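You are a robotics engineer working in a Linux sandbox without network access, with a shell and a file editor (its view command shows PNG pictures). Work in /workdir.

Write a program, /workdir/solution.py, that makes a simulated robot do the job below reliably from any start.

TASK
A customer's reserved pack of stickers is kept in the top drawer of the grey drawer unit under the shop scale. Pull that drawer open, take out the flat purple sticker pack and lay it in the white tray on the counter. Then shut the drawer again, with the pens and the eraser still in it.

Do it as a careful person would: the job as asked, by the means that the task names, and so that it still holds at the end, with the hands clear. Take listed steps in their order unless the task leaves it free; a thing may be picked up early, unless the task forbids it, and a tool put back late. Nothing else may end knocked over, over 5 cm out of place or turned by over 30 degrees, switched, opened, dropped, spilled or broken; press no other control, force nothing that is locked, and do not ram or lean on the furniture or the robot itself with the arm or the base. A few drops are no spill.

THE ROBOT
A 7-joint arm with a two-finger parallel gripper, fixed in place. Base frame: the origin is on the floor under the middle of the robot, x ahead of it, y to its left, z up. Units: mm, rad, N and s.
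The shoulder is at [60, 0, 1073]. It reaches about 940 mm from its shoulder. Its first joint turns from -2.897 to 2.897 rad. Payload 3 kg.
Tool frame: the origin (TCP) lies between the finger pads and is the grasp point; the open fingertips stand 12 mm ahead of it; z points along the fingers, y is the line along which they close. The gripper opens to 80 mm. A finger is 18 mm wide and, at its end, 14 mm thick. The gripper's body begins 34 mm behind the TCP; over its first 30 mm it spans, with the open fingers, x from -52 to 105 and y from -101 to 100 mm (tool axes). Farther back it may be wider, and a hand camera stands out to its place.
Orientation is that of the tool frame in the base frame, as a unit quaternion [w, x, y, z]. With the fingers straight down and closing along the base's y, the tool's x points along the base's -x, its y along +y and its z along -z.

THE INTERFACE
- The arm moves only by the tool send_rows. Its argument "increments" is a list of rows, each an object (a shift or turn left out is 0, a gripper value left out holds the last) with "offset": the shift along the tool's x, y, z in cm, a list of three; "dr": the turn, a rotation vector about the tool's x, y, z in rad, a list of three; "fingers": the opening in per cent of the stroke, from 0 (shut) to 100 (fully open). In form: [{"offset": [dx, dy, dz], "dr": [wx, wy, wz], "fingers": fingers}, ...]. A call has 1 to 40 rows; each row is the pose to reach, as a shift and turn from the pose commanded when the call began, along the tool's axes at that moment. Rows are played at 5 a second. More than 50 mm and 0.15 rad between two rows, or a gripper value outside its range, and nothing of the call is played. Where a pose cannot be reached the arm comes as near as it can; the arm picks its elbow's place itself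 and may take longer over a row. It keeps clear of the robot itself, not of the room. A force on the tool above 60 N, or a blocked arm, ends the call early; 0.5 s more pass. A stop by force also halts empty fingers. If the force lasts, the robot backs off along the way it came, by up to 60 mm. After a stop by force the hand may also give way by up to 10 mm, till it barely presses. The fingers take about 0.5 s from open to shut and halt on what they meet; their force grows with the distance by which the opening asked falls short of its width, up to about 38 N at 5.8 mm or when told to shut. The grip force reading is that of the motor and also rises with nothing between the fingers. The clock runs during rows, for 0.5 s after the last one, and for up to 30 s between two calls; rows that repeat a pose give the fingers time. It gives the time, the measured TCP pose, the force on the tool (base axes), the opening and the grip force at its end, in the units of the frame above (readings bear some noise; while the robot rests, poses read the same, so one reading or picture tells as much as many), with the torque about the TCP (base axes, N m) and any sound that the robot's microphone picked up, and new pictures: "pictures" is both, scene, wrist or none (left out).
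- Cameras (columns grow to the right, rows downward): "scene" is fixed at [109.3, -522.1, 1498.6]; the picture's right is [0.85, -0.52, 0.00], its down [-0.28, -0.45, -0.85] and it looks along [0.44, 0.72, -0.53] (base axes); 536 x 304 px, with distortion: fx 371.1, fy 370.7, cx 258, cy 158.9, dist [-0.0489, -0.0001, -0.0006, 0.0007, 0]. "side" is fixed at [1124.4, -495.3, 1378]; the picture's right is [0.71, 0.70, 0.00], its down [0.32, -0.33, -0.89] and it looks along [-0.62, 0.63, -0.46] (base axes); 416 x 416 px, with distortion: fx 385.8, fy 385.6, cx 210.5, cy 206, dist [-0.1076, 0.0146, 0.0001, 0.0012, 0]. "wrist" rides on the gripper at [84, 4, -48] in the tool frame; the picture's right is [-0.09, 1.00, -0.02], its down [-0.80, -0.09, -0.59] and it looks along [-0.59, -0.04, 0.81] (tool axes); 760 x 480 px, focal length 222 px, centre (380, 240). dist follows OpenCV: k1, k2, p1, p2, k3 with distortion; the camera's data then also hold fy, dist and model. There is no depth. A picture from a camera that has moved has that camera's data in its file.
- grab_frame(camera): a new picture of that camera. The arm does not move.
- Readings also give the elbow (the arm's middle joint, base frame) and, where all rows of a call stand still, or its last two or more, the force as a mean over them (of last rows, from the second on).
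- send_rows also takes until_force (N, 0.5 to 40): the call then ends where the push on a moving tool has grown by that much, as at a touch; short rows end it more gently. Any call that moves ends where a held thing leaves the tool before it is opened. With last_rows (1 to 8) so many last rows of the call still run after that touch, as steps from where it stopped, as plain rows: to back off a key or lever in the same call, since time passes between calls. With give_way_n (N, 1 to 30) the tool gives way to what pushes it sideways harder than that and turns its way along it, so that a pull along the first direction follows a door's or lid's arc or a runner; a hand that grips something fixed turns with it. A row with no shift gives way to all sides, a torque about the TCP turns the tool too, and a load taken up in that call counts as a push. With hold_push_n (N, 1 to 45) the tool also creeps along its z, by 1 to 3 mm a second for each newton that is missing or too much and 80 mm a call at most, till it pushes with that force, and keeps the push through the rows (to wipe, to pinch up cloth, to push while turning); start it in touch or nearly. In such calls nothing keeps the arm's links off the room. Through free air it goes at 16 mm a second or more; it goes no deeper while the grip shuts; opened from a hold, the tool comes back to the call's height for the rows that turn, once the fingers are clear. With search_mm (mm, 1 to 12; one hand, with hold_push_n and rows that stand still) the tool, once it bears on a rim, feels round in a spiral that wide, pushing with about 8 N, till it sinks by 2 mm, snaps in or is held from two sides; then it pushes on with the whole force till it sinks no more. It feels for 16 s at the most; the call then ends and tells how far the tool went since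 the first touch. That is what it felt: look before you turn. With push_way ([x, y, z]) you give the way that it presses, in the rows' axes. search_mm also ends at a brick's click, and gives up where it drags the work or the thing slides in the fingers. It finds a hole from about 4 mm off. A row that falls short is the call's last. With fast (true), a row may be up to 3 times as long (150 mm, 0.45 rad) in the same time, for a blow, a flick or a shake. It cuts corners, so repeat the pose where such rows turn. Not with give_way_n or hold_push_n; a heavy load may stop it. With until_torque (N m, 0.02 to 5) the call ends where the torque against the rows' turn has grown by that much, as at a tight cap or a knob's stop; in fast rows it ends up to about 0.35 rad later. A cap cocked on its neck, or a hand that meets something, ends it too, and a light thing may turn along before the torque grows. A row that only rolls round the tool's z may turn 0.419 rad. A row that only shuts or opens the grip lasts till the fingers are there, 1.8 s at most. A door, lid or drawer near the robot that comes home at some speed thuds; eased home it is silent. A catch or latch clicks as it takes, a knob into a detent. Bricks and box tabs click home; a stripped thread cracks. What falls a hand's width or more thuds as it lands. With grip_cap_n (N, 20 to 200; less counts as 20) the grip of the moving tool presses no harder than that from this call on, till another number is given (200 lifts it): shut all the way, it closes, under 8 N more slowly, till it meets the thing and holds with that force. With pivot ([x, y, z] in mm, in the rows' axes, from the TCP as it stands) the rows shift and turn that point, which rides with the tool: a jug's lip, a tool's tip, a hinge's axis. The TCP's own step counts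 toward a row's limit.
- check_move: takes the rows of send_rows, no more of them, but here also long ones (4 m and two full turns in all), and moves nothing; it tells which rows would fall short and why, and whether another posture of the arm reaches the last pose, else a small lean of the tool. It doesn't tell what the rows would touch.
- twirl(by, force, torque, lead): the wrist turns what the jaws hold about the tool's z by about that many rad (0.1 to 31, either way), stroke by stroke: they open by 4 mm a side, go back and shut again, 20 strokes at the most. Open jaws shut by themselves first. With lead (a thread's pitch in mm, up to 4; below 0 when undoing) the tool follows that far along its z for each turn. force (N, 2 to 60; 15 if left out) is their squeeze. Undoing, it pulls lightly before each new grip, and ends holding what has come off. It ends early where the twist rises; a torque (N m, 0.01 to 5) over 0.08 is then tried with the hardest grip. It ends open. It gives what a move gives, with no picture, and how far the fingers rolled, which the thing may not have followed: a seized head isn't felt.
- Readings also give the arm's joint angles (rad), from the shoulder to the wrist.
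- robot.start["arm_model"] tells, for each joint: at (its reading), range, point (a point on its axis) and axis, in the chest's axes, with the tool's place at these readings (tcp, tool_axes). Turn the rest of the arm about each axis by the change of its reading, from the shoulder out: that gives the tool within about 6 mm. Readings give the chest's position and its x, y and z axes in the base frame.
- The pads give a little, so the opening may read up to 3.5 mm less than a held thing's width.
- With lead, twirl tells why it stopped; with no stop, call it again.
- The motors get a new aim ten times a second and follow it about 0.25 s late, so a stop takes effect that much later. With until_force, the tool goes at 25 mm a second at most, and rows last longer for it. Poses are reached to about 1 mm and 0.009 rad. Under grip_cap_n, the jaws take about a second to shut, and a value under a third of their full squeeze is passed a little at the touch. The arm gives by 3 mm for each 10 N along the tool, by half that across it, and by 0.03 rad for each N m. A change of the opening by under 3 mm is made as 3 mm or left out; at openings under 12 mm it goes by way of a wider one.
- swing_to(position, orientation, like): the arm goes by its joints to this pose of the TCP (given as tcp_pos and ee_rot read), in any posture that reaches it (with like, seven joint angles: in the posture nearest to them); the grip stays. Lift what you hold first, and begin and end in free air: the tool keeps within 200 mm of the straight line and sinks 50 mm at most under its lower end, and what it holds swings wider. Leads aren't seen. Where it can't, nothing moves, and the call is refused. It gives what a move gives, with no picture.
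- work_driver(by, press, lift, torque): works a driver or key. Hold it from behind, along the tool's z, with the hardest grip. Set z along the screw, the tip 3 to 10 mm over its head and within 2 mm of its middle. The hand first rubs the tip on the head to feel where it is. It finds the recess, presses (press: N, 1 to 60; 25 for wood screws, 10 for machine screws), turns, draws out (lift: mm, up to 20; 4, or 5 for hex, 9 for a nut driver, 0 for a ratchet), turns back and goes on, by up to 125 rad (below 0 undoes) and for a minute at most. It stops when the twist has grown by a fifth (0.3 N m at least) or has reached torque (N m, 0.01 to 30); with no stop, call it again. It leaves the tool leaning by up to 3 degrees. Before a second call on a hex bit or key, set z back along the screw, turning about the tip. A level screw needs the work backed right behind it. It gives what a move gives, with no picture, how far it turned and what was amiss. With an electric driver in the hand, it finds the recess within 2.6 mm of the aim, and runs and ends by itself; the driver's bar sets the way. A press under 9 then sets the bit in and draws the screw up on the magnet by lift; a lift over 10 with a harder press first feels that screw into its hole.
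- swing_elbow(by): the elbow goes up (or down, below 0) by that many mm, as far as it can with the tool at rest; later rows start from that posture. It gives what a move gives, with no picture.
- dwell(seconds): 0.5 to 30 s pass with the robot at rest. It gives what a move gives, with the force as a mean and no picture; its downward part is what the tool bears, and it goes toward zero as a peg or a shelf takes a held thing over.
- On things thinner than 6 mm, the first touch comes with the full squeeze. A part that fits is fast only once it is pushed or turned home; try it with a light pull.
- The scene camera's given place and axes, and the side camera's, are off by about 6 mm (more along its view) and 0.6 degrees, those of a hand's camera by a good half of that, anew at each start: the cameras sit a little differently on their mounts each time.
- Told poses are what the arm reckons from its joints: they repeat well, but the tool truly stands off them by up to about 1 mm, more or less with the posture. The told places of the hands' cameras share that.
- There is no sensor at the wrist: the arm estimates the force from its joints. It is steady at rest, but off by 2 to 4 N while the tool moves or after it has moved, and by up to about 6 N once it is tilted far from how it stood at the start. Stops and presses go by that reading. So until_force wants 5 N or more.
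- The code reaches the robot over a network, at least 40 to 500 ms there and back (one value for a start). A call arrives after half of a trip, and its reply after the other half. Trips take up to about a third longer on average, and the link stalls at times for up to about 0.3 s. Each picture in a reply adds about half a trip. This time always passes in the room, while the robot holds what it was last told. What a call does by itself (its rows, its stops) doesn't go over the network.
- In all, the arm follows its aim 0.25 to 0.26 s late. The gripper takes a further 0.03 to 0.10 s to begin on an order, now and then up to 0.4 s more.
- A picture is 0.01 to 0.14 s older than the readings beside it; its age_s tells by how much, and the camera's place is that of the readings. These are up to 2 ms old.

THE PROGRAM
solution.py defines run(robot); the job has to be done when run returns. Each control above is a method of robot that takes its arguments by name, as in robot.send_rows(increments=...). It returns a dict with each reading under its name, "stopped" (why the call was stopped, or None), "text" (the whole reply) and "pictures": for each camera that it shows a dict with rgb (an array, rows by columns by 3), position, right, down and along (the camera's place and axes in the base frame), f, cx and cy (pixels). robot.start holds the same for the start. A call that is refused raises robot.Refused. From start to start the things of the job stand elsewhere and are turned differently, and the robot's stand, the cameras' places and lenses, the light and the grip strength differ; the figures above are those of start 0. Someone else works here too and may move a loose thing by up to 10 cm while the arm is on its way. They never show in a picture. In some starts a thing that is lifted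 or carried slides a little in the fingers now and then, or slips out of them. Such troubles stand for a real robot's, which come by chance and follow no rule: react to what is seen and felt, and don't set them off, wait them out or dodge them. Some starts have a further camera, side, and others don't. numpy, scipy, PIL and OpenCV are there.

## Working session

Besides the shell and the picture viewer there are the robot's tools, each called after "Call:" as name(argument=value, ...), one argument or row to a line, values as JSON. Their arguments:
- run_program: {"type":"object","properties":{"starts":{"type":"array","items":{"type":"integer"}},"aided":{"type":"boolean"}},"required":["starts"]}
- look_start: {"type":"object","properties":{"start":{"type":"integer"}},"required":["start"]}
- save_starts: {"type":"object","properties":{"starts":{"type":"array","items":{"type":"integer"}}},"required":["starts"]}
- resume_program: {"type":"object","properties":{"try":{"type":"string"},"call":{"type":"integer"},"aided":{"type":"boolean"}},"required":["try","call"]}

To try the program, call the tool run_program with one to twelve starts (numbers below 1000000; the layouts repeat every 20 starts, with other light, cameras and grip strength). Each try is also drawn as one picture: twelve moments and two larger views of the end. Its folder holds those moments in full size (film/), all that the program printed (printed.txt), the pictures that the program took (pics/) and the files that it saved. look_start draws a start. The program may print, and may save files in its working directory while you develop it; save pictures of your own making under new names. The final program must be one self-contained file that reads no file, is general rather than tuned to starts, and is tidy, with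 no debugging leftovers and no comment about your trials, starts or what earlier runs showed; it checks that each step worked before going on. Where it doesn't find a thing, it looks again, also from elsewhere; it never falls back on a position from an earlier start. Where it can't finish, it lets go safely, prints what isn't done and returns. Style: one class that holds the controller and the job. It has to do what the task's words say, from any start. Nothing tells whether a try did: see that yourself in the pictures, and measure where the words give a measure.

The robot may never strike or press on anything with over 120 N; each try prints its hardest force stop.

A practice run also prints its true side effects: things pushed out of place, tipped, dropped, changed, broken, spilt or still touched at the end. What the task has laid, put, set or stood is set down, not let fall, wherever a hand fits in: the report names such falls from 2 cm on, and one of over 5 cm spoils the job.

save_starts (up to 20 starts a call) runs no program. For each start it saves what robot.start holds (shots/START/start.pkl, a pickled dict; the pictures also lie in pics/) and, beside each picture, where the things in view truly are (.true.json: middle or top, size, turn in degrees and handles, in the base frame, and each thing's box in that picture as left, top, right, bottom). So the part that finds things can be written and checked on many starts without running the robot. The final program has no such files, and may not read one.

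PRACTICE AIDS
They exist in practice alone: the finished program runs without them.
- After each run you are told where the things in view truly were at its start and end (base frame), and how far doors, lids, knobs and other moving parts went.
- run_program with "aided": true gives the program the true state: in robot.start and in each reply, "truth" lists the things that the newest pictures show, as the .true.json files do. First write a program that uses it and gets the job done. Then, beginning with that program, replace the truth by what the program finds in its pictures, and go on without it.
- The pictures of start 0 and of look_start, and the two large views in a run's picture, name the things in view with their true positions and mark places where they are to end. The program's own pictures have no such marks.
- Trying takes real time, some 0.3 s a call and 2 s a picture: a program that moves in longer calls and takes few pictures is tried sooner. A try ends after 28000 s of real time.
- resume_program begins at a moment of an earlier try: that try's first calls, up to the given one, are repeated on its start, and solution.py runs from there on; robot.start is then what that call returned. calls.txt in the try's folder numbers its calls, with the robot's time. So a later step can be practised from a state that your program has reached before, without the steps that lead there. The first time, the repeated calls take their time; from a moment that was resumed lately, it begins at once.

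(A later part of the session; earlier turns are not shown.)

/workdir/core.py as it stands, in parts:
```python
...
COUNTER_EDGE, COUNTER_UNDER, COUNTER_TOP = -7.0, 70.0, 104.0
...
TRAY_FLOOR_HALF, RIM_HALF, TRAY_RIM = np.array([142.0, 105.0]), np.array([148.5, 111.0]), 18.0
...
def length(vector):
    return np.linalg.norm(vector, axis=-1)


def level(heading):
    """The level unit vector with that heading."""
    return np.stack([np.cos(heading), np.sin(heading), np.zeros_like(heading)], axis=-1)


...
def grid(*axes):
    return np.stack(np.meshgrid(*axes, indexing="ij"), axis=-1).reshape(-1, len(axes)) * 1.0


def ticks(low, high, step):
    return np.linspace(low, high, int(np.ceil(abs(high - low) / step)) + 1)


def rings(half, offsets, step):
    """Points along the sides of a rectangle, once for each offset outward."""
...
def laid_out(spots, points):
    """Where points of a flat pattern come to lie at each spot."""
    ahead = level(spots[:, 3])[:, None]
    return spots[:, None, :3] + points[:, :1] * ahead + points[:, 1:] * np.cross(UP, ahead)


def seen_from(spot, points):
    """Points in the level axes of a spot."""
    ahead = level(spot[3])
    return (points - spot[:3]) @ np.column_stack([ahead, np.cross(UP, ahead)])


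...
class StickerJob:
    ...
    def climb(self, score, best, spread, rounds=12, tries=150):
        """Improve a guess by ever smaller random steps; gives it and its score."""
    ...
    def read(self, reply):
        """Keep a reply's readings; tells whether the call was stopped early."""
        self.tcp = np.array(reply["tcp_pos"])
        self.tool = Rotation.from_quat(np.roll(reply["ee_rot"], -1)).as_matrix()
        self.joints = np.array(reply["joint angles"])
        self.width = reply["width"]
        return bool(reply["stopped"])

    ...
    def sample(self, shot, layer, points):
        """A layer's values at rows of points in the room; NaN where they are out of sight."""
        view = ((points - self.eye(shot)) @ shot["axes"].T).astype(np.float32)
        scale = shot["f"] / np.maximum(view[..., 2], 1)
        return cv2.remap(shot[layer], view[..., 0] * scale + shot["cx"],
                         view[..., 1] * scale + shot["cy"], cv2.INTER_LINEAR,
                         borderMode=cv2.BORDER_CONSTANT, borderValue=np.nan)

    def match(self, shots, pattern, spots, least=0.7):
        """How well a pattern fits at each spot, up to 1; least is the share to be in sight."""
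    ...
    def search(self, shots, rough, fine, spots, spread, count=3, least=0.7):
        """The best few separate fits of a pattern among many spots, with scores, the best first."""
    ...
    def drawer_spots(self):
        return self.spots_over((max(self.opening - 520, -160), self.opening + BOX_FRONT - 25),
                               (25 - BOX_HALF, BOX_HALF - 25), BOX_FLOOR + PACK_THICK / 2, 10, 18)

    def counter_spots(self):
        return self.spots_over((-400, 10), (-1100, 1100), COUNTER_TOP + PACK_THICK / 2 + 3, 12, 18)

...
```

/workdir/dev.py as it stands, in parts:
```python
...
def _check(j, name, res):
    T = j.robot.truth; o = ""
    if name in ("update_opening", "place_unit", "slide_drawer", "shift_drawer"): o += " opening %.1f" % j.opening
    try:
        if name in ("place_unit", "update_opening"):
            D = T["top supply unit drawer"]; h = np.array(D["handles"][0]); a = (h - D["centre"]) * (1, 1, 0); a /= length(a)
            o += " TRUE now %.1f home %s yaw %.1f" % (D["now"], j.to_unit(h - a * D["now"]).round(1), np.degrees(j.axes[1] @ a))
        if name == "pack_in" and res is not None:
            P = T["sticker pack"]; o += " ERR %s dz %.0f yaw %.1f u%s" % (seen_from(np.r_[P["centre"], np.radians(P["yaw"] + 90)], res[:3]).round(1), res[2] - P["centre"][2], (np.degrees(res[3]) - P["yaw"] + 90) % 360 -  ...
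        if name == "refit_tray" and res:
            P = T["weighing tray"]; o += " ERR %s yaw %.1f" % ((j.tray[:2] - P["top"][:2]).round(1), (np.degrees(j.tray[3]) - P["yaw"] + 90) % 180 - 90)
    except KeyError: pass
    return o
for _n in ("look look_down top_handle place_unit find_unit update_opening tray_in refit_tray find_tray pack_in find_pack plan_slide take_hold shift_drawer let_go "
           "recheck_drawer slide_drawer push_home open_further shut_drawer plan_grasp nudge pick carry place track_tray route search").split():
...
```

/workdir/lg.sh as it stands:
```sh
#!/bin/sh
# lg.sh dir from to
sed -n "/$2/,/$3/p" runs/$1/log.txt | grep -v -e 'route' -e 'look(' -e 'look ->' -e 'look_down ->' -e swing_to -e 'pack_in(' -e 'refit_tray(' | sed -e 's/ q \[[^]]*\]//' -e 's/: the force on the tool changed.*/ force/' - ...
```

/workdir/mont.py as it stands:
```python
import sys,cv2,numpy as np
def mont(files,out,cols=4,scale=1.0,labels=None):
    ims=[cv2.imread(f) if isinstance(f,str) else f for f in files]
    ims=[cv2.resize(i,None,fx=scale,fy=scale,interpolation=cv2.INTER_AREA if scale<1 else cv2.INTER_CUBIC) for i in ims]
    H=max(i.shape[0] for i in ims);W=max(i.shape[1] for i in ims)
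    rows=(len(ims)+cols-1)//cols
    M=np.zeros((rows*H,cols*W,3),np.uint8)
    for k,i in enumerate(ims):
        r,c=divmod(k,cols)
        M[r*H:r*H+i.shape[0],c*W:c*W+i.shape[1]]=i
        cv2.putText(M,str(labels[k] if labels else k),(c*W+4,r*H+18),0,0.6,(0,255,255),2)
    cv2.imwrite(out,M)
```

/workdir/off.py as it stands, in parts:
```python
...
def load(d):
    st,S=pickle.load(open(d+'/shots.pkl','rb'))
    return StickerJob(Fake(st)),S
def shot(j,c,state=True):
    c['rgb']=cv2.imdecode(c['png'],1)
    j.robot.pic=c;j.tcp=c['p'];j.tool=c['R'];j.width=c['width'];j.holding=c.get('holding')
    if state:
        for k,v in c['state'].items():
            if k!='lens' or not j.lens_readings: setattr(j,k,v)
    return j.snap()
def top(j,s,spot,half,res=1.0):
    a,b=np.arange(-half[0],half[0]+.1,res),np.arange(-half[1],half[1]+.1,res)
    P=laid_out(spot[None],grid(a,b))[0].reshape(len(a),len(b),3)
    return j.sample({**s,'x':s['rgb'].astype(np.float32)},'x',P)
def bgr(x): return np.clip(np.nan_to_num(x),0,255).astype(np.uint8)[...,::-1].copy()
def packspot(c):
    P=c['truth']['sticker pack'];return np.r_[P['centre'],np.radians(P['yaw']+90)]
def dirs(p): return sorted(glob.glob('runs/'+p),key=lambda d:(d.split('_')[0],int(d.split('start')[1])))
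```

```bash
cd /workdir && for i in 13 17 16; do ./lg.sh 008_start$i '^find_pack' '^shut_drawer' 150 | grep -e 'ERR' -e 'grip_cap' -e 'left the' -e '^pick ->' -e 'search purple' -e nudge | awk '/search purple/{s=$3; next} {print $0, s; s=""}' | sed -e 's/pack_in -> \[[^]]*\]/pack/' ; echo; done; cat runs/008_start13/calls.txt | sed -n '40,42p' | cut -c1-400
```

```text
 pack ERR [ 2.7 -2.5] dz 3 yaw 4.7 u[163. -30. -29.] 0.67
 pack ERR [-1.6 0.3] dz 3 yaw 2.6 u[165. -25. -29.] 0.75
 pack ERR [-1.7 1. ] dz 3 yaw 2.1 u[165. -24. -29.] 0.77
 #40 rows 3 {'grip_cap_n': 22} t=78 u [162.6 -16.9 -23.5] w 59.6 F [-0.6, -0.7, 0.0]  
pick -> [8.00,0.00]  
 #41 rows 24 t=82 u [162.6 -17.2 117.4] w 27.2 F [0.2, -1.5, -0.5] STOP stopped in row 18: the held thing left the tool; the commanded pose is now the 
refit_tray -> True ERR [-2.6 -1.7] yaw 0.4 
 pack ERR [ 2.4 -3.2] dz 3 yaw 5.2 u[168. -27. -29.] 0.66
 pack ERR [-1.5 -0.3] dz 3 yaw 3.0 u[169. -23. -29.] 0.75
 pack ERR [-2.2 0.5] dz 3 yaw 2.3 u[169. -22. -29.] 0.76
 #56 rows 3 {'grip_cap_n': 22} t=113 u [166. -14.8 -23.9] w 0.0 F [-0.4, -1.9, -0.2]  
pick -> None  
 pack ERR [11. -0.5] dz 3 yaw -177.5 u[244. 17. -29.] 0.51
 pack ERR [2.1 0.2] dz 3 yaw 2.4 u[241. 26. -29.] 0.75
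 pack ERR [-1.8 0.8] dz 3 yaw 2.8 u[240. 29. -29.] 0.76
 #68 rows 3 {'grip_cap_n': 22} t=144 u [228.5 51.5 -23.6] w 59.2 F [-0.5, -1.3, -0.4]  
pick -> [24.00,0.00]  
 #69 rows 24 t=149 u [229. 50.8 133.5] w 35.2 F [-1.1, -1.0, -0.8] STOP stopped in row 21: the held thing left the tool; the commanded pose is now the 
refit_tray -> True ERR [-3. -1.9] yaw 0.4 
 pack ERR [10.2 -0.2] dz 3 yaw -177.7 u[246. 15. -29.] 0.53
 pack ERR [1.8 0.7] dz 3 yaw 2.2 u[243. 23. -29.] 0.75
 pack ERR [1.8 0.3] dz 3 yaw 2.0 u[243. 23. -29.] 0.76
 #84 rows 3 {'grip_cap_n': 22} t=177 u [228.7 50.9 -24. ] w 59.0 F [-0.8, -1.4, -0.7]  
pick -> [-32.00,0.00]  
refit_tray -> True ERR [-1.9 -1.4] yaw -0.1 
pack ERR [-2.2 0.7] dz 2 yaw 2.2 u[-154. -373. 114.] 0.55

 pack ERR [0.1 1.1] dz 1 yaw 2.8 u[205. -45. -29.] 0.64
 pack ERR [-2.3 0.1] dz 1 yaw 2.6 u[205. -42. -29.] 0.73
 pack ERR [-2.6 -0.3] dz 1 yaw 2.5 u[205. -42. -29.] 0.72
 #42 rows 3 {'grip_cap_n': 22} t=94 u [202.6 -49.4 -23.3] w 59.2 F [-1.0, 0.4, -0.8]  
pick -> [-8.00,0.00]  
 #43 rows 24 t=97 u [202.7 -49.9 44.6] w 47.6 F [0.2, -1.3, 0.6] STOP stopped in row 9: the held thing left the tool; the commanded pose is now the me 
refit_tray -> True ERR [ 0.6 -1.1] yaw -0.6 
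 pack ERR [-0.4 0.8] dz 1 yaw 2.7 u[201. -49. -29.] 0.64
 pack ERR [0.1 0.1] dz 1 yaw 2.3 u[200. -49. -29.] 0.74
 pack ERR [0.7 0.1] dz 1 yaw 2.7 u[200. -49. -29.] 0.74
 #59 rows 3 {'grip_cap_n': 22} t=134 u [203.8 -42.1 -22.2] w 59.2 F [0.1, 0.6, 2.4]  
pick -> [8.00,0.00]  
refit_tray -> True ERR [ 1.2 -1.3] yaw -0.4 
pack ERR [-2.4 0.2] dz -0 yaw 1.9 u[-168. -393. 114.] 0.61

 pack ERR [307.9 -47.7] dz 145 yaw 111.7 u[ 22. 250. 114.] 0.66
pick -> None  0.40
 pack ERR [309.3 -53.6] dz 145 yaw 112.1 u[ 24. 256. 114.] 0.62
pick -> None  0.40
 pack ERR [308.2 -47.3] dz 145 yaw 112.3 u[ 22. 250. 114.] 0.67
pick -> None  0.40
 pack ERR [307.8 -50.2] dz 145 yaw 112.4 u[ 24. 252. 114.] 0.60
pick -> None  0.40
 pack ERR [307.7 -48.3] dz 145 yaw 111.4 u[ 23. 250. 114.] 0.58
pick -> None  0.40
 pack ERR [307.4 -48.9] dz 145 yaw 112.1 u[ 23. 251. 114.] 0.64
pick -> None  0.39
 pack ERR [308.7 -50.7] dz 145 yaw 111.9 u[ 23. 253. 114.] 0.64
pick -> None  0.42
 pack ERR [307.1 -49.9] dz 145 yaw 112.0 u[ 24. 251. 114.] 0.61
pick -> None  0.39
 pack ERR [308.1 -49. ] dz 145 yaw 111.5 u[ 23. 251. 114.] 0.65
pick -> None  0.34
 pack ERR [1.2 1.2] dz 2 yaw 4.3 u[255. 45. -29.] 0.45
 pack ERR [-1.3 0.9] dz 2 yaw 1.7 u[257. 43. -29.] 0.74
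 pack ERR [-1. 1.2] dz 2 yaw 1.9 u[257. 43. -29.] 0.73
 #114 rows 3 {'grip_cap_n': 22} t=243 u [243.9 51.7 -23.1] w 58.9 F [0.3, 1.2, -2.9]  
pick -> [-16.00,0.00]  
 refit_tray -> True ERR [-16.7 -9.2] yaw 0.3 
refit_tray -> True ERR [ 1. -1.5] yaw -0.3 
pack ERR [0.5 0.3] dz 1 yaw 4.4 u[-130. -481. 114.] 0.54

40 77.9 s send_rows
41 82.2 s send_rows
42 83.8 s send_rows
```

```bash
cd /workdir && cat > t4.py <<'E'
from off import *
rows=[[],[],[]];maps=[];far=[]
a,b=np.arange(-100,100.1,1),np.arange(-50,50.1,1)
for d in dirs('00[678]*'):
    j,S=load(d)
    if not any(c['tag']=='pick' for c in S):continue
    kk=[k for k,c in enumerate(S) if c['tag']=='pick']
    ks=[[k for k,c in enumerate(S) if c['tag'].startswith('find_pack')][0],kk[-1] if 'start16' in d else kk[1],[k for k,c in enumerate(S) if c['tag']=='look_down/look'][-1]]
    for n,(r,k) in enumerate(zip(rows,ks)):
        s=shot(j,S[k])
        if '008' in d:r.append(bgr(top(j,s,packspot(S[k]),(100,50),0.72)))
        v=j.sample(s,'purple',laid_out(packspot(S[k])[None],grid(a,b))[0].reshape(len(a),len(b),3));bg=np.nanmedian(np.r_[v[:,5:12],v[:,-12:-5]])
        if n==1: maps.append(v-bg);print(d,'bg %.2f card %.2f header %.2f gap %.2f noise %.3f'%(bg,np.nanmedian(v[40:130,30:70])-bg,np.nanmedian(v[152:176,30:75])-bg,np.nanmedian(v[140:143,30:70])-bg,np.nanstd(v[:,5:12])),'max',s['rgb'].reshape(-1,3).max(0))
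M=np.nanmean(maps,0);Mn=np.nanpercentile(maps,15,axis=0)
for r,m in zip(rows,(M,Mn,np.nanstd(maps,0))): r.append(cv2.resize(cv2.applyColorMap(np.clip(m/0.4*255,0,255).astype(np.uint8),cv2.COLORMAP_JET),(139,278)))
mont(sum(rows,[]),'v/p.png',len(rows[0]),1.2)
print('v',(M[40:130].mean(0)*100).round()[10:91:2]);print('vh',(M[155:176].mean(0)*100).round()[10:91:2]);print('u',(M[:,45:56].mean(1)*100).round()[14:191:2])
E
python t4.py
```

```text
runs/006_start0 bg 0.00 card 0.13 header 0.10 gap 0.05 noise 0.005 max [251 255 255]
runs/007_start1 bg 0.01 card 0.12 header 0.10 gap 0.01 noise 0.011 max [247 240 237]
runs/007_start2 bg 0.11 card 0.13 header 0.13 gap 0.03 noise 0.018 max [255 255 255]
runs/007_start3 bg -0.03 card 0.15 header 0.13 gap 0.07 noise 0.005 max [255 255 255]
runs/007_start4 bg 0.02 card 0.12 header 0.10 gap 0.00 noise 0.005 max [249 255 255]
runs/007_start5 bg -0.06 card 0.12 header 0.09 gap 0.00 noise 0.006 max [255 255 255]
runs/007_start6 bg 0.12 card 0.14 header 0.14 gap 0.03 noise 0.013 max [255 255 255]
runs/007_start7 bg 0.04 card 0.14 header 0.13 gap 0.01 noise 0.004 max [247 240 246]
runs/007_start8 bg 0.10 card 0.12 header 0.10 gap 0.04 noise 0.008 max [255 255 255]
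runs/007_start9 bg 0.07 card 0.13 header 0.10 gap 0.03 noise 0.005 max [255 255 255]
runs/007_start10 bg 0.04 card 0.13 header 0.10 gap 0.01 noise 0.003 max [228 240 244]
runs/008_start11 bg 0.06 card 0.11 header 0.10 gap 0.08 noise 0.005 max [255 255 255]
runs/008_start13 bg 0.11 card 0.13 header 0.11 gap 0.04 noise 0.006 max [249 252 255]
runs/008_start14 bg 0.04 card 0.08 header 0.06 gap 0.00 noise 0.006 max [224 226 230]
runs/008_start15 bg 0.08 card 0.17 header 0.14 gap 0.04 noise 0.008 max [232 238 242]
runs/008_start16 bg 0.13 card 0.14 header 0.11 gap 0.04 noise 0.003 max [244 243 255]
runs/008_start17 bg 0.05 card 0.14 header 0.12 gap 0.06 noise 0.006 max [255 255 255]
runs/008_start18 bg 0.03 card 0.12 header 0.11 gap 0.03 noise 0.006 max [255 255 255]
v [ 0.  0.  0.  0.  0.  1.  1.  3.  7.  9. 10. 12. 14. 17. 17. 16. 15. 13. 11. 10. 10. 10. 11. 14. 20. 25. 27. 26. 24. 19. 15. 13.  9.  4.  1.  0.  0.  0.  0.  0.  0.]
vh [ 0.  0.  1.  1.  3.  7.  6.  1. -2. -1.  6. 12. 12. 10. 10. 10. 10. 10. 11. 10. 10. 11. 10. 11. 11. 11. 11. 11. 11. 11. 11. 11. 11. 12. 12.  7.  2.  0.  0.  0.  0.]
u [ 0.  0.  1.  1.  1.  1.  2.  5.  7.  8.  9. 11. 12. 12. 13. 12.  8.  5.  3.  2.  2.  2.  1.  1.  2.  2.  3.  6. 10. 14. 14. 14. 14. 14. 13. 13. 13. 14. 14. 13. 13. 15. 16. 16. 15. 14. 13. 13. 13.
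 13. 13. 13. 14. 14. 14. 13. 12. 13. 13. 11.  9.  7.  5.  3.  4.  7.  9. 12. 13. 13. 12. 10.  8.  8.  8.  8.  9. 10. 13. 14. 14. 13. 11.  8.  3.  1.  0.  0.  0.]
```

View /workdir/v/p.png

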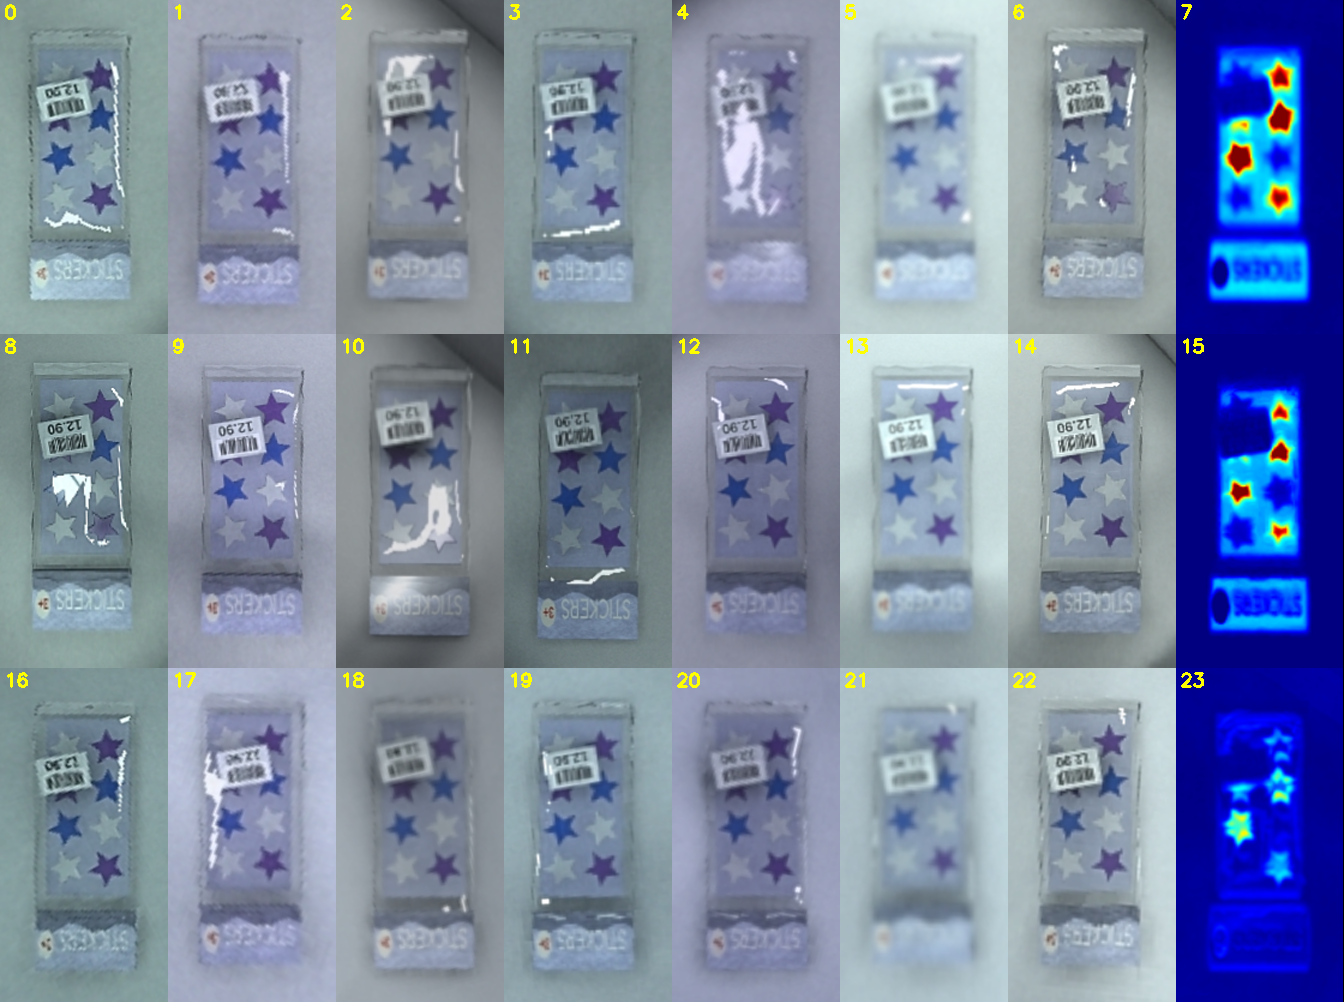

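```bash
cd /workdir && cat > t5.py <<'E'
from off import *
from multiprocessing import Pool
def two(offs,step): return np.vstack([rings((54,24.5),offs,step)+(-18,0),rings((17.5,30),offs,step)+(62.5,0)])
def whole(offs,step): return rings((76,26),offs,step)+(4,0)
ROUGH=("purple",whole([-12],24),whole([16],24),0.1)
stars=np.array([(-55,14),(-29,14),(-5,-11),(18,14)]*1.0.__int__(),float)
around=np.array([(0,-14),(-12,-8),(12,-8),(0,19)],float)
sh=np.vstack([stars+d for d in grid([-1.5,1.5],[-1.5,1.5]) for a in around]);sl=np.vstack([stars+d+a*np.c_[np.ones(4),np.sign(stars[:,1])] for d in grid([-1.5,1.5],[-1.5,1.5]) for a in around])
C={'two':("purple",two([-2.5,-4.5],5),two([2.5,4.5],5),0.09),
   'two+w':("purple",np.vstack([two([-2.5,-4.5],5),whole([-10],8)]),np.vstack([two([2.5,4.5],5),whole([10],8)]),0.09),
   'star':("purple",np.vstack([two([-2.5,-4.5],5),whole([-10],8),sh]),np.vstack([two([2.5,4.5],5),whole([10],8),sl]),0.09)}
def work(d):
    j,S=load(d);out=[]
    for k,c in enumerate(S):
        if not(c['tag'].startswith('find_pack') or c['tag'] in('pick','look_down/look')) or k>22:continue
        s=shot(j,c);T=packspot(c)
        sets=[j.drawer_spots(),j.counter_spots()] if c['tag']!='pick' else [T+(3,4,0,0.05)+grid(ticks(-130, 130, 10), ticks(-130, 130, 10), [0], ticks(-1.5, 1.5, 0.15))]
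        for n,spots in enumerate(sets):
            sc=j.match([s],ROUGH,spots);seeds=[]
            for _ in range(4):
                sp=spots[sc.argmax()];sc[length(spots[:,:3]-sp[:3])<70]=-1;seeds+=[sp,sp+np.r_[8*level(sp[3]),np.pi]]
            vis=np.isfinite(j.sample(s,'purple',laid_out(T[None],ROUGH[2]))).mean()>0.85 and abs(T[2]-spots[0,2])<20
            r={}
            for name,P in C.items():
                f=[j.climb(lambda x:j.match([s],P,x),sp,(5,5,0,0.07),10,80) for sp in seeds]
                eye=j.eye(s)
                def off(sp): return length(eye+(T[:3]-eye)*(sp[2]-eye[2])/(T[2]-eye[2])-sp[:3])
                tr=[(x,sp) for sp,x in f if length(sp[:3]-T[:3])<14 and np.cos(sp[3]-T[3])>0.98]
                t=max(tr,key=lambda x:x[0]) if tr else (0,T)
                r[name]=(t[0] if vis else np.nan,max([x for sp,x in f if off(sp)>90]+[0]),max([x for sp,x in f if length(sp[:3]-T[:3])<90 and np.cos(sp[3]-T[3])<0.9]+[0]),max([x for sp,x in f if off(sp)<90 and abs(sp[2]-T[2])>20]+[0]),np.degrees(np.sin(t[1][3]-T[3])),*seen_from(T,t[1][:3]))
            out.append((d[5:],k,c['tag'][:9],n,r))
    return out
if __name__=='__main__':
    R=sum(Pool(4).map(work,dirs('00[678]*')),[])
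    for name in C:
        A=np.array([r[4][name] for r in R]);v=np.isfinite(A[:,0])
        print(name,'true',np.sort(A[v,0])[:12],np.median(A[v,0]),'\n  false',np.sort(A[:,1])[-6:],'flip margin',np.sort(A[v,0]-A[v,2])[:6],'wrong plane',np.sort(A[:,3])[-4:],'\n  err',A[v,4:].mean(0),A[v,4:].std(0))
        print([R[i][:4] for i in np.argsort(A[:,0])[:8]])
E
nproc; time python t5.py
```

```text
2
two true [0.   0.   0.   0.45 0.47 0.48 0.48 0.49 0.49 0.6  0.63 0.63] 0.77725654424623 
  false [0.48 0.48 0.49 0.5  0.5  0.53] flip margin [-0.54 -0.53 -0.53  0.1   0.12  0.12] wrong plane [0. 0. 0. 0.] 
  err [-0.32  0.04 -0.77] [1.25 2.3  1.88]
[('007_start7', 21, 'pick', 0), ('007_start7', 20, 'pick', 0), ('007_start6', 7, 'find_pack', 0), ('008_start16', 13, 'find_pack', 0), ('008_start16', 22, 'find_pack', 0), ('008_start16', 16, 'find_pack', 0), ('008_start16', 10, 'find_pack', 0), ('008_start16', 7, 'find_pack', 0)]
two+w true [0.   0.   0.   0.47 0.49 0.5  0.5  0.52 0.52 0.63 0.64 0.64] 0.7880219893022017 
  false [0.53 0.53 0.54 0.55 0.55 0.56] flip margin [-0.52 -0.51 -0.49  0.06  0.07  0.08] wrong plane [0. 0. 0. 0.] 
  err [-0.16  0.02 -0.94] [1.08 2.29 1.79]
[('007_start7', 21, 'pick', 0), ('007_start7', 20, 'pick', 0), ('007_start6', 7, 'find_pack', 0), ('008_start16', 13, 'find_pack', 0), ('008_start16', 22, 'find_pack', 0), ('008_start16', 16, 'find_pack', 0), ('008_start16', 10, 'find_pack', 0), ('008_start16', 19, 'find_pack', 0)]
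star true [0.   0.   0.   0.47 0.48 0.49 0.5  0.5  0.52 0.6  0.61 0.61] 0.8316690149441571 
  false [0.45 0.45 0.47 0.48 0.5  0.5 ] flip margin [-0.48 -0.48 -0.43  0.1   0.1   0.1 ] wrong plane [0. 0. 0. 0.] 
  err [-0.19 -0.07 -0.93] [0.99 2.26 1.78]
[('007_start6', 7, 'find_pack', 0), ('007_start7', 21, 'pick', 0), ('007_start7', 20, 'pick', 0), ('008_start16', 13, 'find_pack', 0), ('008_start16', 16, 'find_pack', 0), ('008_start16', 22, 'find_pack', 0), ('008_start16', 10, 'find_pack', 0), ('008_start16', 19, 'find_pack', 0)]
real	0m42.037s
user	1m11.186s
sys	0m1.105s
```

```bash
cd /workdir && cat > t6.py <<'E'
from off import *
from multiprocessing import Pool
def plan_view(self, shot):
    height = self.eye(shot)[2] - self.home[2] - COUNTER_TOP - TRAY_RIM
    steps = np.arange(-350, 351) * 2.5
    points = self.eye(shot) + grid(steps, steps, [-height])
    light = self.sample(shot, "light", points.reshape(len(steps), len(steps), 3))
    disc = cv2.getStructuringElement(cv2.MORPH_ELLIPSE, (11, 11))
    filled = cv2.morphologyEx(np.nan_to_num(light), cv2.MORPH_CLOSE, disc)
    return dict(shot, light=filled + 0 * light, f=height / 2.5, cx=350, cy=350,
                axes=np.array([[0, 1, 0], [1, 0, 0], [0, 0, -1]]))
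H=np.array([150.5,113])
R=("light", rings(H, [-20, -50], 60), rings(H, [20, 24], 60), 0.25)
P=("light", rings(H, [-3,-6,-12,-24], 16), rings(H, [3,6,12,20], 16), 0.25)
def work(d):
    j,S=load(d);out=[];ims=[]
    for k,c in enumerate(S):
        if not(c['tag'].startswith('find_tray') or c['tag'] in('place','look_down/look','place/track_tray')):continue
        T=c['truth']['weighing tray'];
        if c['tag']=='place/track_tray':
            if S[k-1]['tag']!='place':continue
            ss=[plan_view(j,shot(j,x)) for x in S[k:k+3]];least=0.2
        else: ss=[plan_view(j,shot(j,c))];least=0.7
        for s in ss:s['f']=float(s['f'])
        T=np.r_[T['top'][:2],j.home[2]+122,np.radians(T['yaw'])]
        if c['tag']=='place':
            vis=np.isfinite(np.subtract(*np.hsplit(j.sample(ss[0],'light',laid_out(T[None],np.vstack(P[1:3]))),2))).mean()
            mv=T+np.c_[70*level(np.arange(36)*np.pi/18),np.zeros(36)]
            out.append('%s %d place vis %.2f score %.2f moved70 pass %d/36'%(d[5:],k,vis,j.match(ss,P,T[None],0.08)[0],(j.match(ss,P,mv,0.08)>0.5).sum()))
            if not ims: ims=[bgr(c['rgb'])]
            continue
        spots = T+(5,4,0,0.03) + grid(ticks(-130, 130, 13), ticks(-130, 130, 13), [0], ticks(-1.5, 1.6, 0.1))
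        f=j.search(ss,R,P,spots,(8,8,4,0.05),least=least)
        out.append('%s %d %s '%(d[5:],k,c['tag'][:11])+' '.join('%.2f(%3.0f,%3.0f,%3.0f)'%(sc,length(sp[:2]-T[:2]),sp[2]-T[2],np.degrees(np.sin(sp[3]-T[3]))) for sp,sc in f[:2]))
    return out,ims
if __name__=='__main__':
    R_=Pool(2).map(work,dirs('00[678]*'));L=sum([r[0] for r in R_],[])
    for key in('find_tray','look_down','place vis','place/'):
        print('\n'.join([l for l in L if key in l][:22]))
    mont(sum([r[1] for r in R_],[])[:9],'v/p.png',3,0.65)
E
time python t6.py
```

```text
006_start0 6 find_tray/l 0.79(  4, -4, -0) 0.79(  4, -4, -0)
007_start1 6 find_tray/l 0.86(  2, -3, -1) 0.86(  2, -3, -1)
007_start2 6 find_tray/l 0.91(  4, -4, -0) 0.91(  4, -4, -0)
007_start3 6 find_tray/l 0.95(  2, -2, -0) 0.95(  2, -2,  0)
007_start4 6 find_tray/l 0.93(  4, -5,  1) 0.93(  4, -5,  0)
007_start5 6 find_tray/l 0.92(  2, -4, -0) 0.92(  2, -3,  0)
007_start6 6 find_tray/l 0.93(  3, -6,  0) 0.93(  3, -6,  0)
007_start7 6 find_tray/l 0.87(  2, -3, -0) 0.87(  3, -3,  0)
007_start8 6 find_tray/l 1.00(  2, -4, -0) 1.00(  1, -4,  0)
007_start9 6 find_tray/l 0.89(  1, -5, -0) 0.89(  1, -5, -0)
007_start10 6 find_tray/l 1.00(  5, -2,  1) 1.00(  4, -2,  1)
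008_start11 6 find_tray/l 0.98(  2, -5,  0) 0.98(  2, -5,  0)
008_start12 6 find_tray/l 0.55(  4,-14,  0) 0.45( 51,-13, 57)
008_start13 6 find_tray/l 0.97(  3, -4, -0) 0.97(  2, -5, -0)
008_start14 6 find_tray/l 0.94(  2, -5,  0) 0.94(  2, -5,  0)
008_start15 6 find_tray/l 0.82(  5, -3, -1) 0.82(  4, -3, -1)
008_start16 6 find_tray/l 0.97(  1, -5, -0) 0.97(  1, -4, -0)
008_start17 6 find_tray/l 0.82(  2, -2, -1) 0.82(  1, -2, -1)
008_start18 6 find_tray/l 0.85(  1, -4,  0) 0.84(  1, -7,  0)
008_start19 6 find_tray/l 0.73(  2, -5,  0) 0.63( 90,  0,  1)
006_start0 19 look_down/l 0.80(  3, -3,  0) 0.80(  3, -3,  0)
007_start1 17 look_down/l 0.86(  1,  0, -1) 0.86(  1,  0, -1)
007_start2 18 look_down/l 0.89(  4, -3, -0) 0.89(  4, -3, -0)
007_start3 11 look_down/l 0.95(  2, -1, -0) 0.95(  2, -1, -0)
007_start4 14 look_down/l 0.94(  5, -3, -1) 0.94(  4, -3, -1)
007_start5 18 look_down/l 0.93(  2, -0, -0) 0.93(  3, -2, -0)
007_start6 17 look_down/l 0.92(  3, -3,  0) 0.92(  3, -3,  0)
007_start7 15 look_down/l 0.84(  3,  0,  0) 0.84(  3, -0,  0)
007_start7 23 look_down/l 0.84(  2, -0, -0) 0.84(  3, -1, -0)
007_start8 11 look_down/l 1.00(  4, -1,  1) 1.00(  4, -1,  1)
007_start9 19 look_down/l 0.90(  2, -2,  0) 0.89(  2, -2,  0)
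007_start10 14 look_down/l 1.00(  4, -2,  1) 1.00(  4, -2,  1)
008_start11 15 look_down/l 0.90(  4, -1,  0) 0.90(  4, -1,  0)
008_start13 10 look_down/l 0.96(  3, -1,  0) 0.96(  2, -2,  0)
008_start13 17 look_down/l 0.97(  3, -2, -0) 0.97(  2, -3, -1)
008_start13 22 look_down/l 0.97(  2, -2, -0) 0.97(  2, -2, -0)
008_start14 14 look_down/l 0.94(  2, -2,  0) 0.94(  2, -2,  0)
008_start15 11 look_down/l 0.87(  3, -2, -0) 0.87(  3, -2, -0)
008_start16 42 look_down/l 0.96(  1, -1, -1) 0.96(  1, -1, -0)
008_start17 10 look_down/l 0.83(  1, -0, -1) 0.83(  1, -0, -1)
008_start17 15 look_down/l 0.82(  1, -1, -1) 0.82(  1, -1, -1)
008_start18 19 look_down/l 0.91(  1, -4, -0) 0.91(  1, -3,  0)
006_start0 10 place vis 0.27 score 0.44 moved70 pass 0/36
006_start0 14 place vis 0.28 score 0.46 moved70 pass 0/36
006_start0 18 place vis 0.28 score 0.47 moved70 pass 0/36
007_start1 10 place vis 0.37 score 0.64 moved70 pass 2/36
007_start2 10 place vis 0.29 score 0.31 moved70 pass 0/36
007_start2 14 place vis 0.31 score 0.25 moved70 pass 0/36
007_start3 10 place vis 0.17 score 0.87 moved70 pass 3/36
007_start4 10 place vis 0.07 score 0.74 moved70 pass 1/36
007_start5 10 place vis 0.30 score 0.59 moved70 pass 1/36
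007_start5 14 place vis 0.26 score 0.37 moved70 pass 0/36
007_start6 13 place vis 0.31 score 0.63 moved70 pass 2/36
007_start7 10 place vis 0.28 score 0.82 moved70 pass 2/36
007_start7 14 place vis 0.28 score 0.86 moved70 pass 2/36
007_start7 22 place vis 0.28 score 0.74 moved70 pass 2/36
007_start8 10 place vis 0.23 score 0.75 moved70 pass 1/36
007_start9 10 place vis 0.31 score 0.74 moved70 pass 1/36
007_start9 14 place vis 0.35 score 0.68 moved70 pass 2/36
007_start9 18 place vis 0.34 score 0.58 moved70 pass 2/36
007_start10 10 place vis 0.27 score 0.70 moved70 pass 1/36
008_start11 10 place vis 0.29 score 0.75 moved70 pass 1/36
008_start11 14 place vis 0.27 score 0.79 moved70 pass 1/36
008_start13 21 place vis 0.27 score 0.92 moved70 pass 3/36
006_start0 11 place/track 0.72(  3, -1, -1) 0.57( 59, -8, 57)
006_start0 15 place/track 0.65(  3, -0, -1) 0.58( 58, -7, 57)
007_start1 11 place/track 0.38( 98,  6, 22) 0.32( 61,  7,-28)
007_start2 11 place/track 0.74( 15,-13, -2) 0.62(154, -4, 57)
007_start2 15 place/track 0.66(  2, -0,  0) 0.60(152, -6, 57)
007_start4 11 place/track 0.83(  3, -0,  0) 0.72(115, -3, -0)
007_start5 11 place/track 0.77(  4,  0,  0) 0.67( 35,  0, -0)
007_start5 15 place/track 0.67(  3, -0,  0) 0.67(  3, -1,  0)
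007_start6 14 place/track 0.61( 17,-15,  4) 0.52(  7,  5, -1)
007_start7 11 place/track 0.88(  6,  2, -1) 0.78( 43,  2, -1)
007_start9 11 place/track 0.80( 16,-13, -2) 0.54(135, 15, 52)
007_start9 15 place/track 0.71( 19,-14, -3) 0.54(114, 12, 53)
007_start10 11 place/track 0.90(  2,  0,  0) 0.71( 45,  1, -1)
008_start11 11 place/track 0.81(  1,  1,  1) 0.68( 51,  1,  0)
008_start14 11 place/track 0.83(  2,  1, -0) 0.83(  2,  1, -0)
008_start16 38 place/track 0.88(  2, -0, -0) 0.88(  2, -0, -0)
008_start18 11 place/track 0.76(  4, -3, -1) 0.73( 10, -6, -2)
008_start18 15 place/track 0.70( 18,-11, -1) 0.69( 42,-11, -2)
real	0m9.578s
user	0m17.511s
sys	0m1.163s
```

View /workdir/v/p.png

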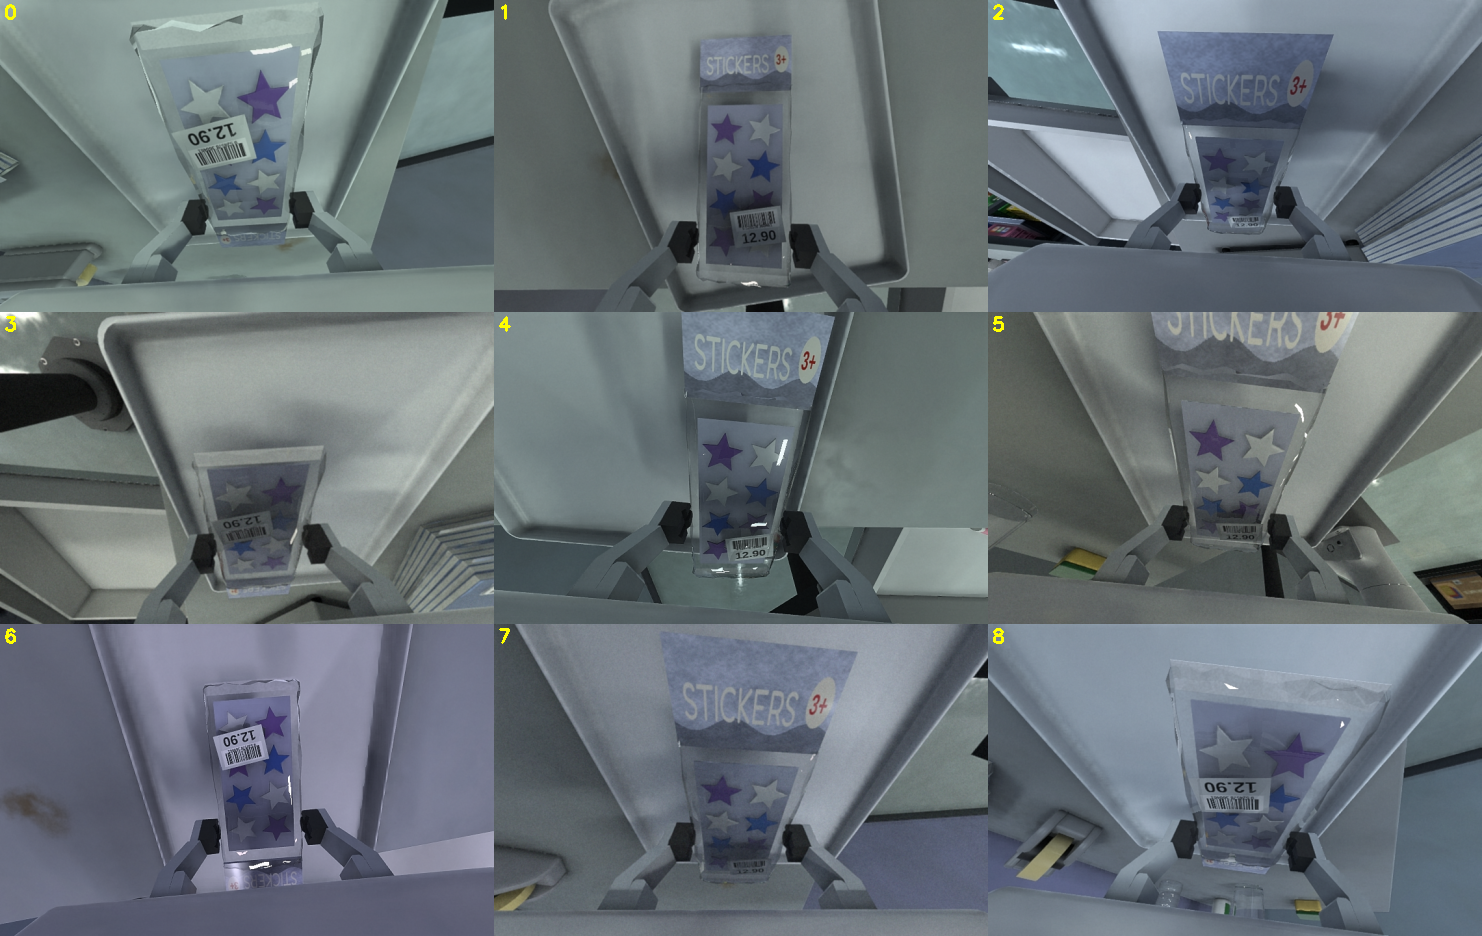

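```bash
cd /workdir && python - <<'E'
s=open('t6.py').read()
s=s.replace("rings(H, [-3,-6,-12,-24], 16), rings(H, [3,6,12,20], 16), 0.25)","rings(H, [-4,-8,-16,-30], 16), rings(H, [4,7,10,16], 16), 0.15)")
s=s.replace("rings(H, [-20, -50], 60), rings(H, [20, 24], 60), 0.25)","rings(H, [-20, -45], 40), rings(H, [14, 22], 40), 0.2)")
s=s.replace("(8,8,4,0.05)","(8,8,0,0.05)").replace("j.home[2]+122","T['top'][2]+15.5").replace("[:22]","[:40]")
s=s.replace("print('\\n'.join([l for l in L if key in l][:40]))","print(key,' | '.join([l.split('start')[1].replace(key,'') for l in L if key in l][:40]))")
open('t6.py','w').write(s)
E
time python t6.py
```

```text
find_tray 0 6 /l 0.95(  6,  0,  0) 0.95(  6,  0,  0) | 1 6 /l 0.98(  1,  0, -1) 0.98(  1,  0, -1) | 2 6 /l 1.00(  5,  0, -0) 1.00(  5,  0, -0) | 3 6 /l 1.00(  1,  0, -1) 1.00(  1,  0, -0) | 4 6 /l 1.00(  8,  0,  0) 1.00(  8,  0,  0) | 5 6 /l 0.98(  1,  0,  1) 0.98(  2,  0,  1) | 6 6 /l 0.99(  4,  0,  0) 0.99(  4,  0,  1) | 7 6 /l 0.93(  4,  0, -0) 0.93(  4,  0, -0) | 8 6 /l 1.00(  3,  0, -1) 1.00(  3,  0, -0) | 9 6 /l 0.96(  2,  0, -1) 0.96(  2,  0,  0) | 10 6 /l 1.00(  4,  0,  1) 1.00(  6,  0,  0) | 11 6 /l 1.00(  2,  0,  1) 1.00(  2,  0,  1) | 12 6 /l 0.54(  5,  0,  0) 0.44( 53,  0, 57) | 13 6 /l 1.00(  3,  0,  0) 1.00(  3,  0, -0) | 14 6 /l 0.98(  3,  0,  0) 0.98(  3,  0,  0) | 15 6 /l 0.92(  6,  0, -1) 0.56( 43,  0, 57) | 16 6 /l 1.00(  3,  0, -1) 1.00(  1,  0, -1) | 17 6 /l 0.93(  2,  0, -0) 0.93(  2,  0, -0) | 18 6 /l 0.93(  3,  0, -0) 0.93(  4,  0, -0) | 19 6 /l 0.74(  2,  0,  0) 0.72( 94,  0, -3)
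look_down 0 19 /l 0.95(  4,  0,  1) 0.95(  4,  0,  1) | 1 17 /l 0.97(  1,  0, -1) 0.97(  1,  0, -1) | 2 18 /l 0.99(  6,  0, -1) 0.99(  6,  0, -1) | 3 11 /l 1.00(  6,  0, -0) 1.00(  5,  0,  0) | 4 14 /l 1.00(  8,  0, -0) 0.71( 57,  0, 57) | 5 18 /l 0.99(  2,  0, -1) 0.99(  2,  0, -0) | 6 17 /l 0.99(  6,  0,  0) 0.99(  5,  0,  0) | 7 15 /l 0.87(  5,  0, -0) 0.87(  5,  0, -0) | 7 23 /l 0.87(  5,  0,  0) 0.87(  5,  0,  0) | 8 11 /l 1.00(  2,  0,  0) 1.00(  4,  0,  0) | 9 19 /l 0.97(  1,  0,  1) 0.97(  1,  0,  1) | 10 14 /l 1.00(  7,  0,  0) 1.00(  5,  0,  1) | 11 15 /l 0.92(  4,  0, -1) 0.92(  4,  0, -1) | 13 10 /l 1.00(  3,  0,  1) 1.00(  2,  0, -0) | 13 17 /l 1.00(  5,  0, -0) 1.00(  2,  0, -1) | 13 22 /l 1.00(  3,  0, -0) 1.00(  3,  0, -0) | 14 14 /l 0.97(  2,  0,  0) 0.97(  2,  0,  0) | 15 11 /l 0.95(  5,  0, -0) 0.95(  5,  0, -0) | 16 42 /l 0.99(  3,  0,  1) 0.99(  3,  0,  1) | 17 10 /l 0.94(  2,  0, -1) 0.94(  3,  0, -1) | 17 15 /l 0.94(  1,  0, -1) 0.93(  1,  0, -1) | 18 19 /l 0.98(  2,  0, -0) 0.98(  1,  0, -0)
place vis 0 10  0.27 score 0.58 moved70 pass 3/36 | 0 14  0.26 score 0.68 moved70 pass 2/36 | 0 18  0.28 score 0.60 moved70 pass 3/36 | 1 10  0.32 score 0.75 moved70 pass 2/36 | 2 10  0.26 score 0.49 moved70 pass 0/36 | 2 14  0.30 score 0.33 moved70 pass 0/36 | 3 10  0.15 score 0.90 moved70 pass 3/36 | 4 10  0.08 score 1.00 moved70 pass 3/36 | 5 10  0.30 score 0.60 moved70 pass 2/36 | 5 14  0.26 score 0.40 moved70 pass 1/36 | 6 13  0.30 score 0.84 moved70 pass 2/36 | 7 10  0.28 score 0.91 moved70 pass 2/36 | 7 14  0.28 score 0.96 moved70 pass 2/36 | 7 22  0.27 score 0.88 moved70 pass 2/36 | 8 10  0.22 score 0.63 moved70 pass 2/36 | 9 10  0.30 score 0.75 moved70 pass 3/36 | 9 14  0.31 score 0.75 moved70 pass 2/36 | 9 18  0.31 score 0.63 moved70 pass 2/36 | 10 10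  0.27 score 0.64 moved70 pass 1/36 | 11 10  0.28 score 0.87 moved70 pass 3/36 | 11 14  0.24 score 0.89 moved70 pass 4/36 | 13 21  0.28 score 0.93 moved70 pass 4/36 | 14 10  0.28 score 0.82 moved70 pass 1/36 | 15 10  0.31 score 0.65 moved70 pass 1/36 | 16 37  0.32 score 0.98 moved70 pass 2/36 | 16 41  0.32 score 1.00 moved70 pass 3/36 | 17 14  0.31 score 0.82 moved70 pass 2/36 | 18 10  0.31 score 0.89 moved70 pass 3/36 | 18 14  0.36 score 0.91 moved70 pass 3/36 | 18 18  0.36 score 0.87 moved70 pass 3/36
place/ 0 11 track 0.81(  3,  0, -1) 0.72( 32,  0, -1) | 0 15 track 0.73(  3,  0, -1) 0.62( 31,  0, -2) | 1 11 track 0.48( 29,  0, -0) 0.43( 68,  0,-57) | 2 11 track 0.81(  4,  0, -0) 0.70(152,  0, 57) | 2 15 track 0.71(  1,  0, -0) 0.57( 32,  0,  1) | 4 11 track 0.91(  3,  0, -1) 0.80(116,  0,  1) | 5 11 track 0.80(  4,  0,  0) 0.73( 36,  0, -0) | 5 15 track 0.71(  4,  0,  0) 0.58( 35,  0,  1) | 6 14 track 0.60( 24,  0,  1) 0.55( 38,  0, -1) | 7 11 track 0.90(  4,  0, -1) 0.90(  4,  0, -1) | 9 11 track 0.75(  3,  0, -1) 0.75(  4,  0, -0) | 9 15 track 0.76(  4,  0, -0) 0.75(  2,  0,  1) | 10 11 track 0.92(  3,  0,  1) 0.72( 42,  0,  0) | 11 11 track 0.87(  2,  0,  1) 0.87(  2,  0,  1) | 14 11 track 0.92(  1,  0,  0) 0.74( 98,  0,  1) | 16 38 track 0.92(  4,  0, -1) 0.85( 34,  0, -1) | 18 11 track 0.81(  3,  0,  0) 0.68( 27,  0, -0) | 18 15 track 0.61(  2,  0, -1) 0.58( 28,  0,  1)
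real	0m10.956s
user	0m20.527s
sys	0m0.869s
```

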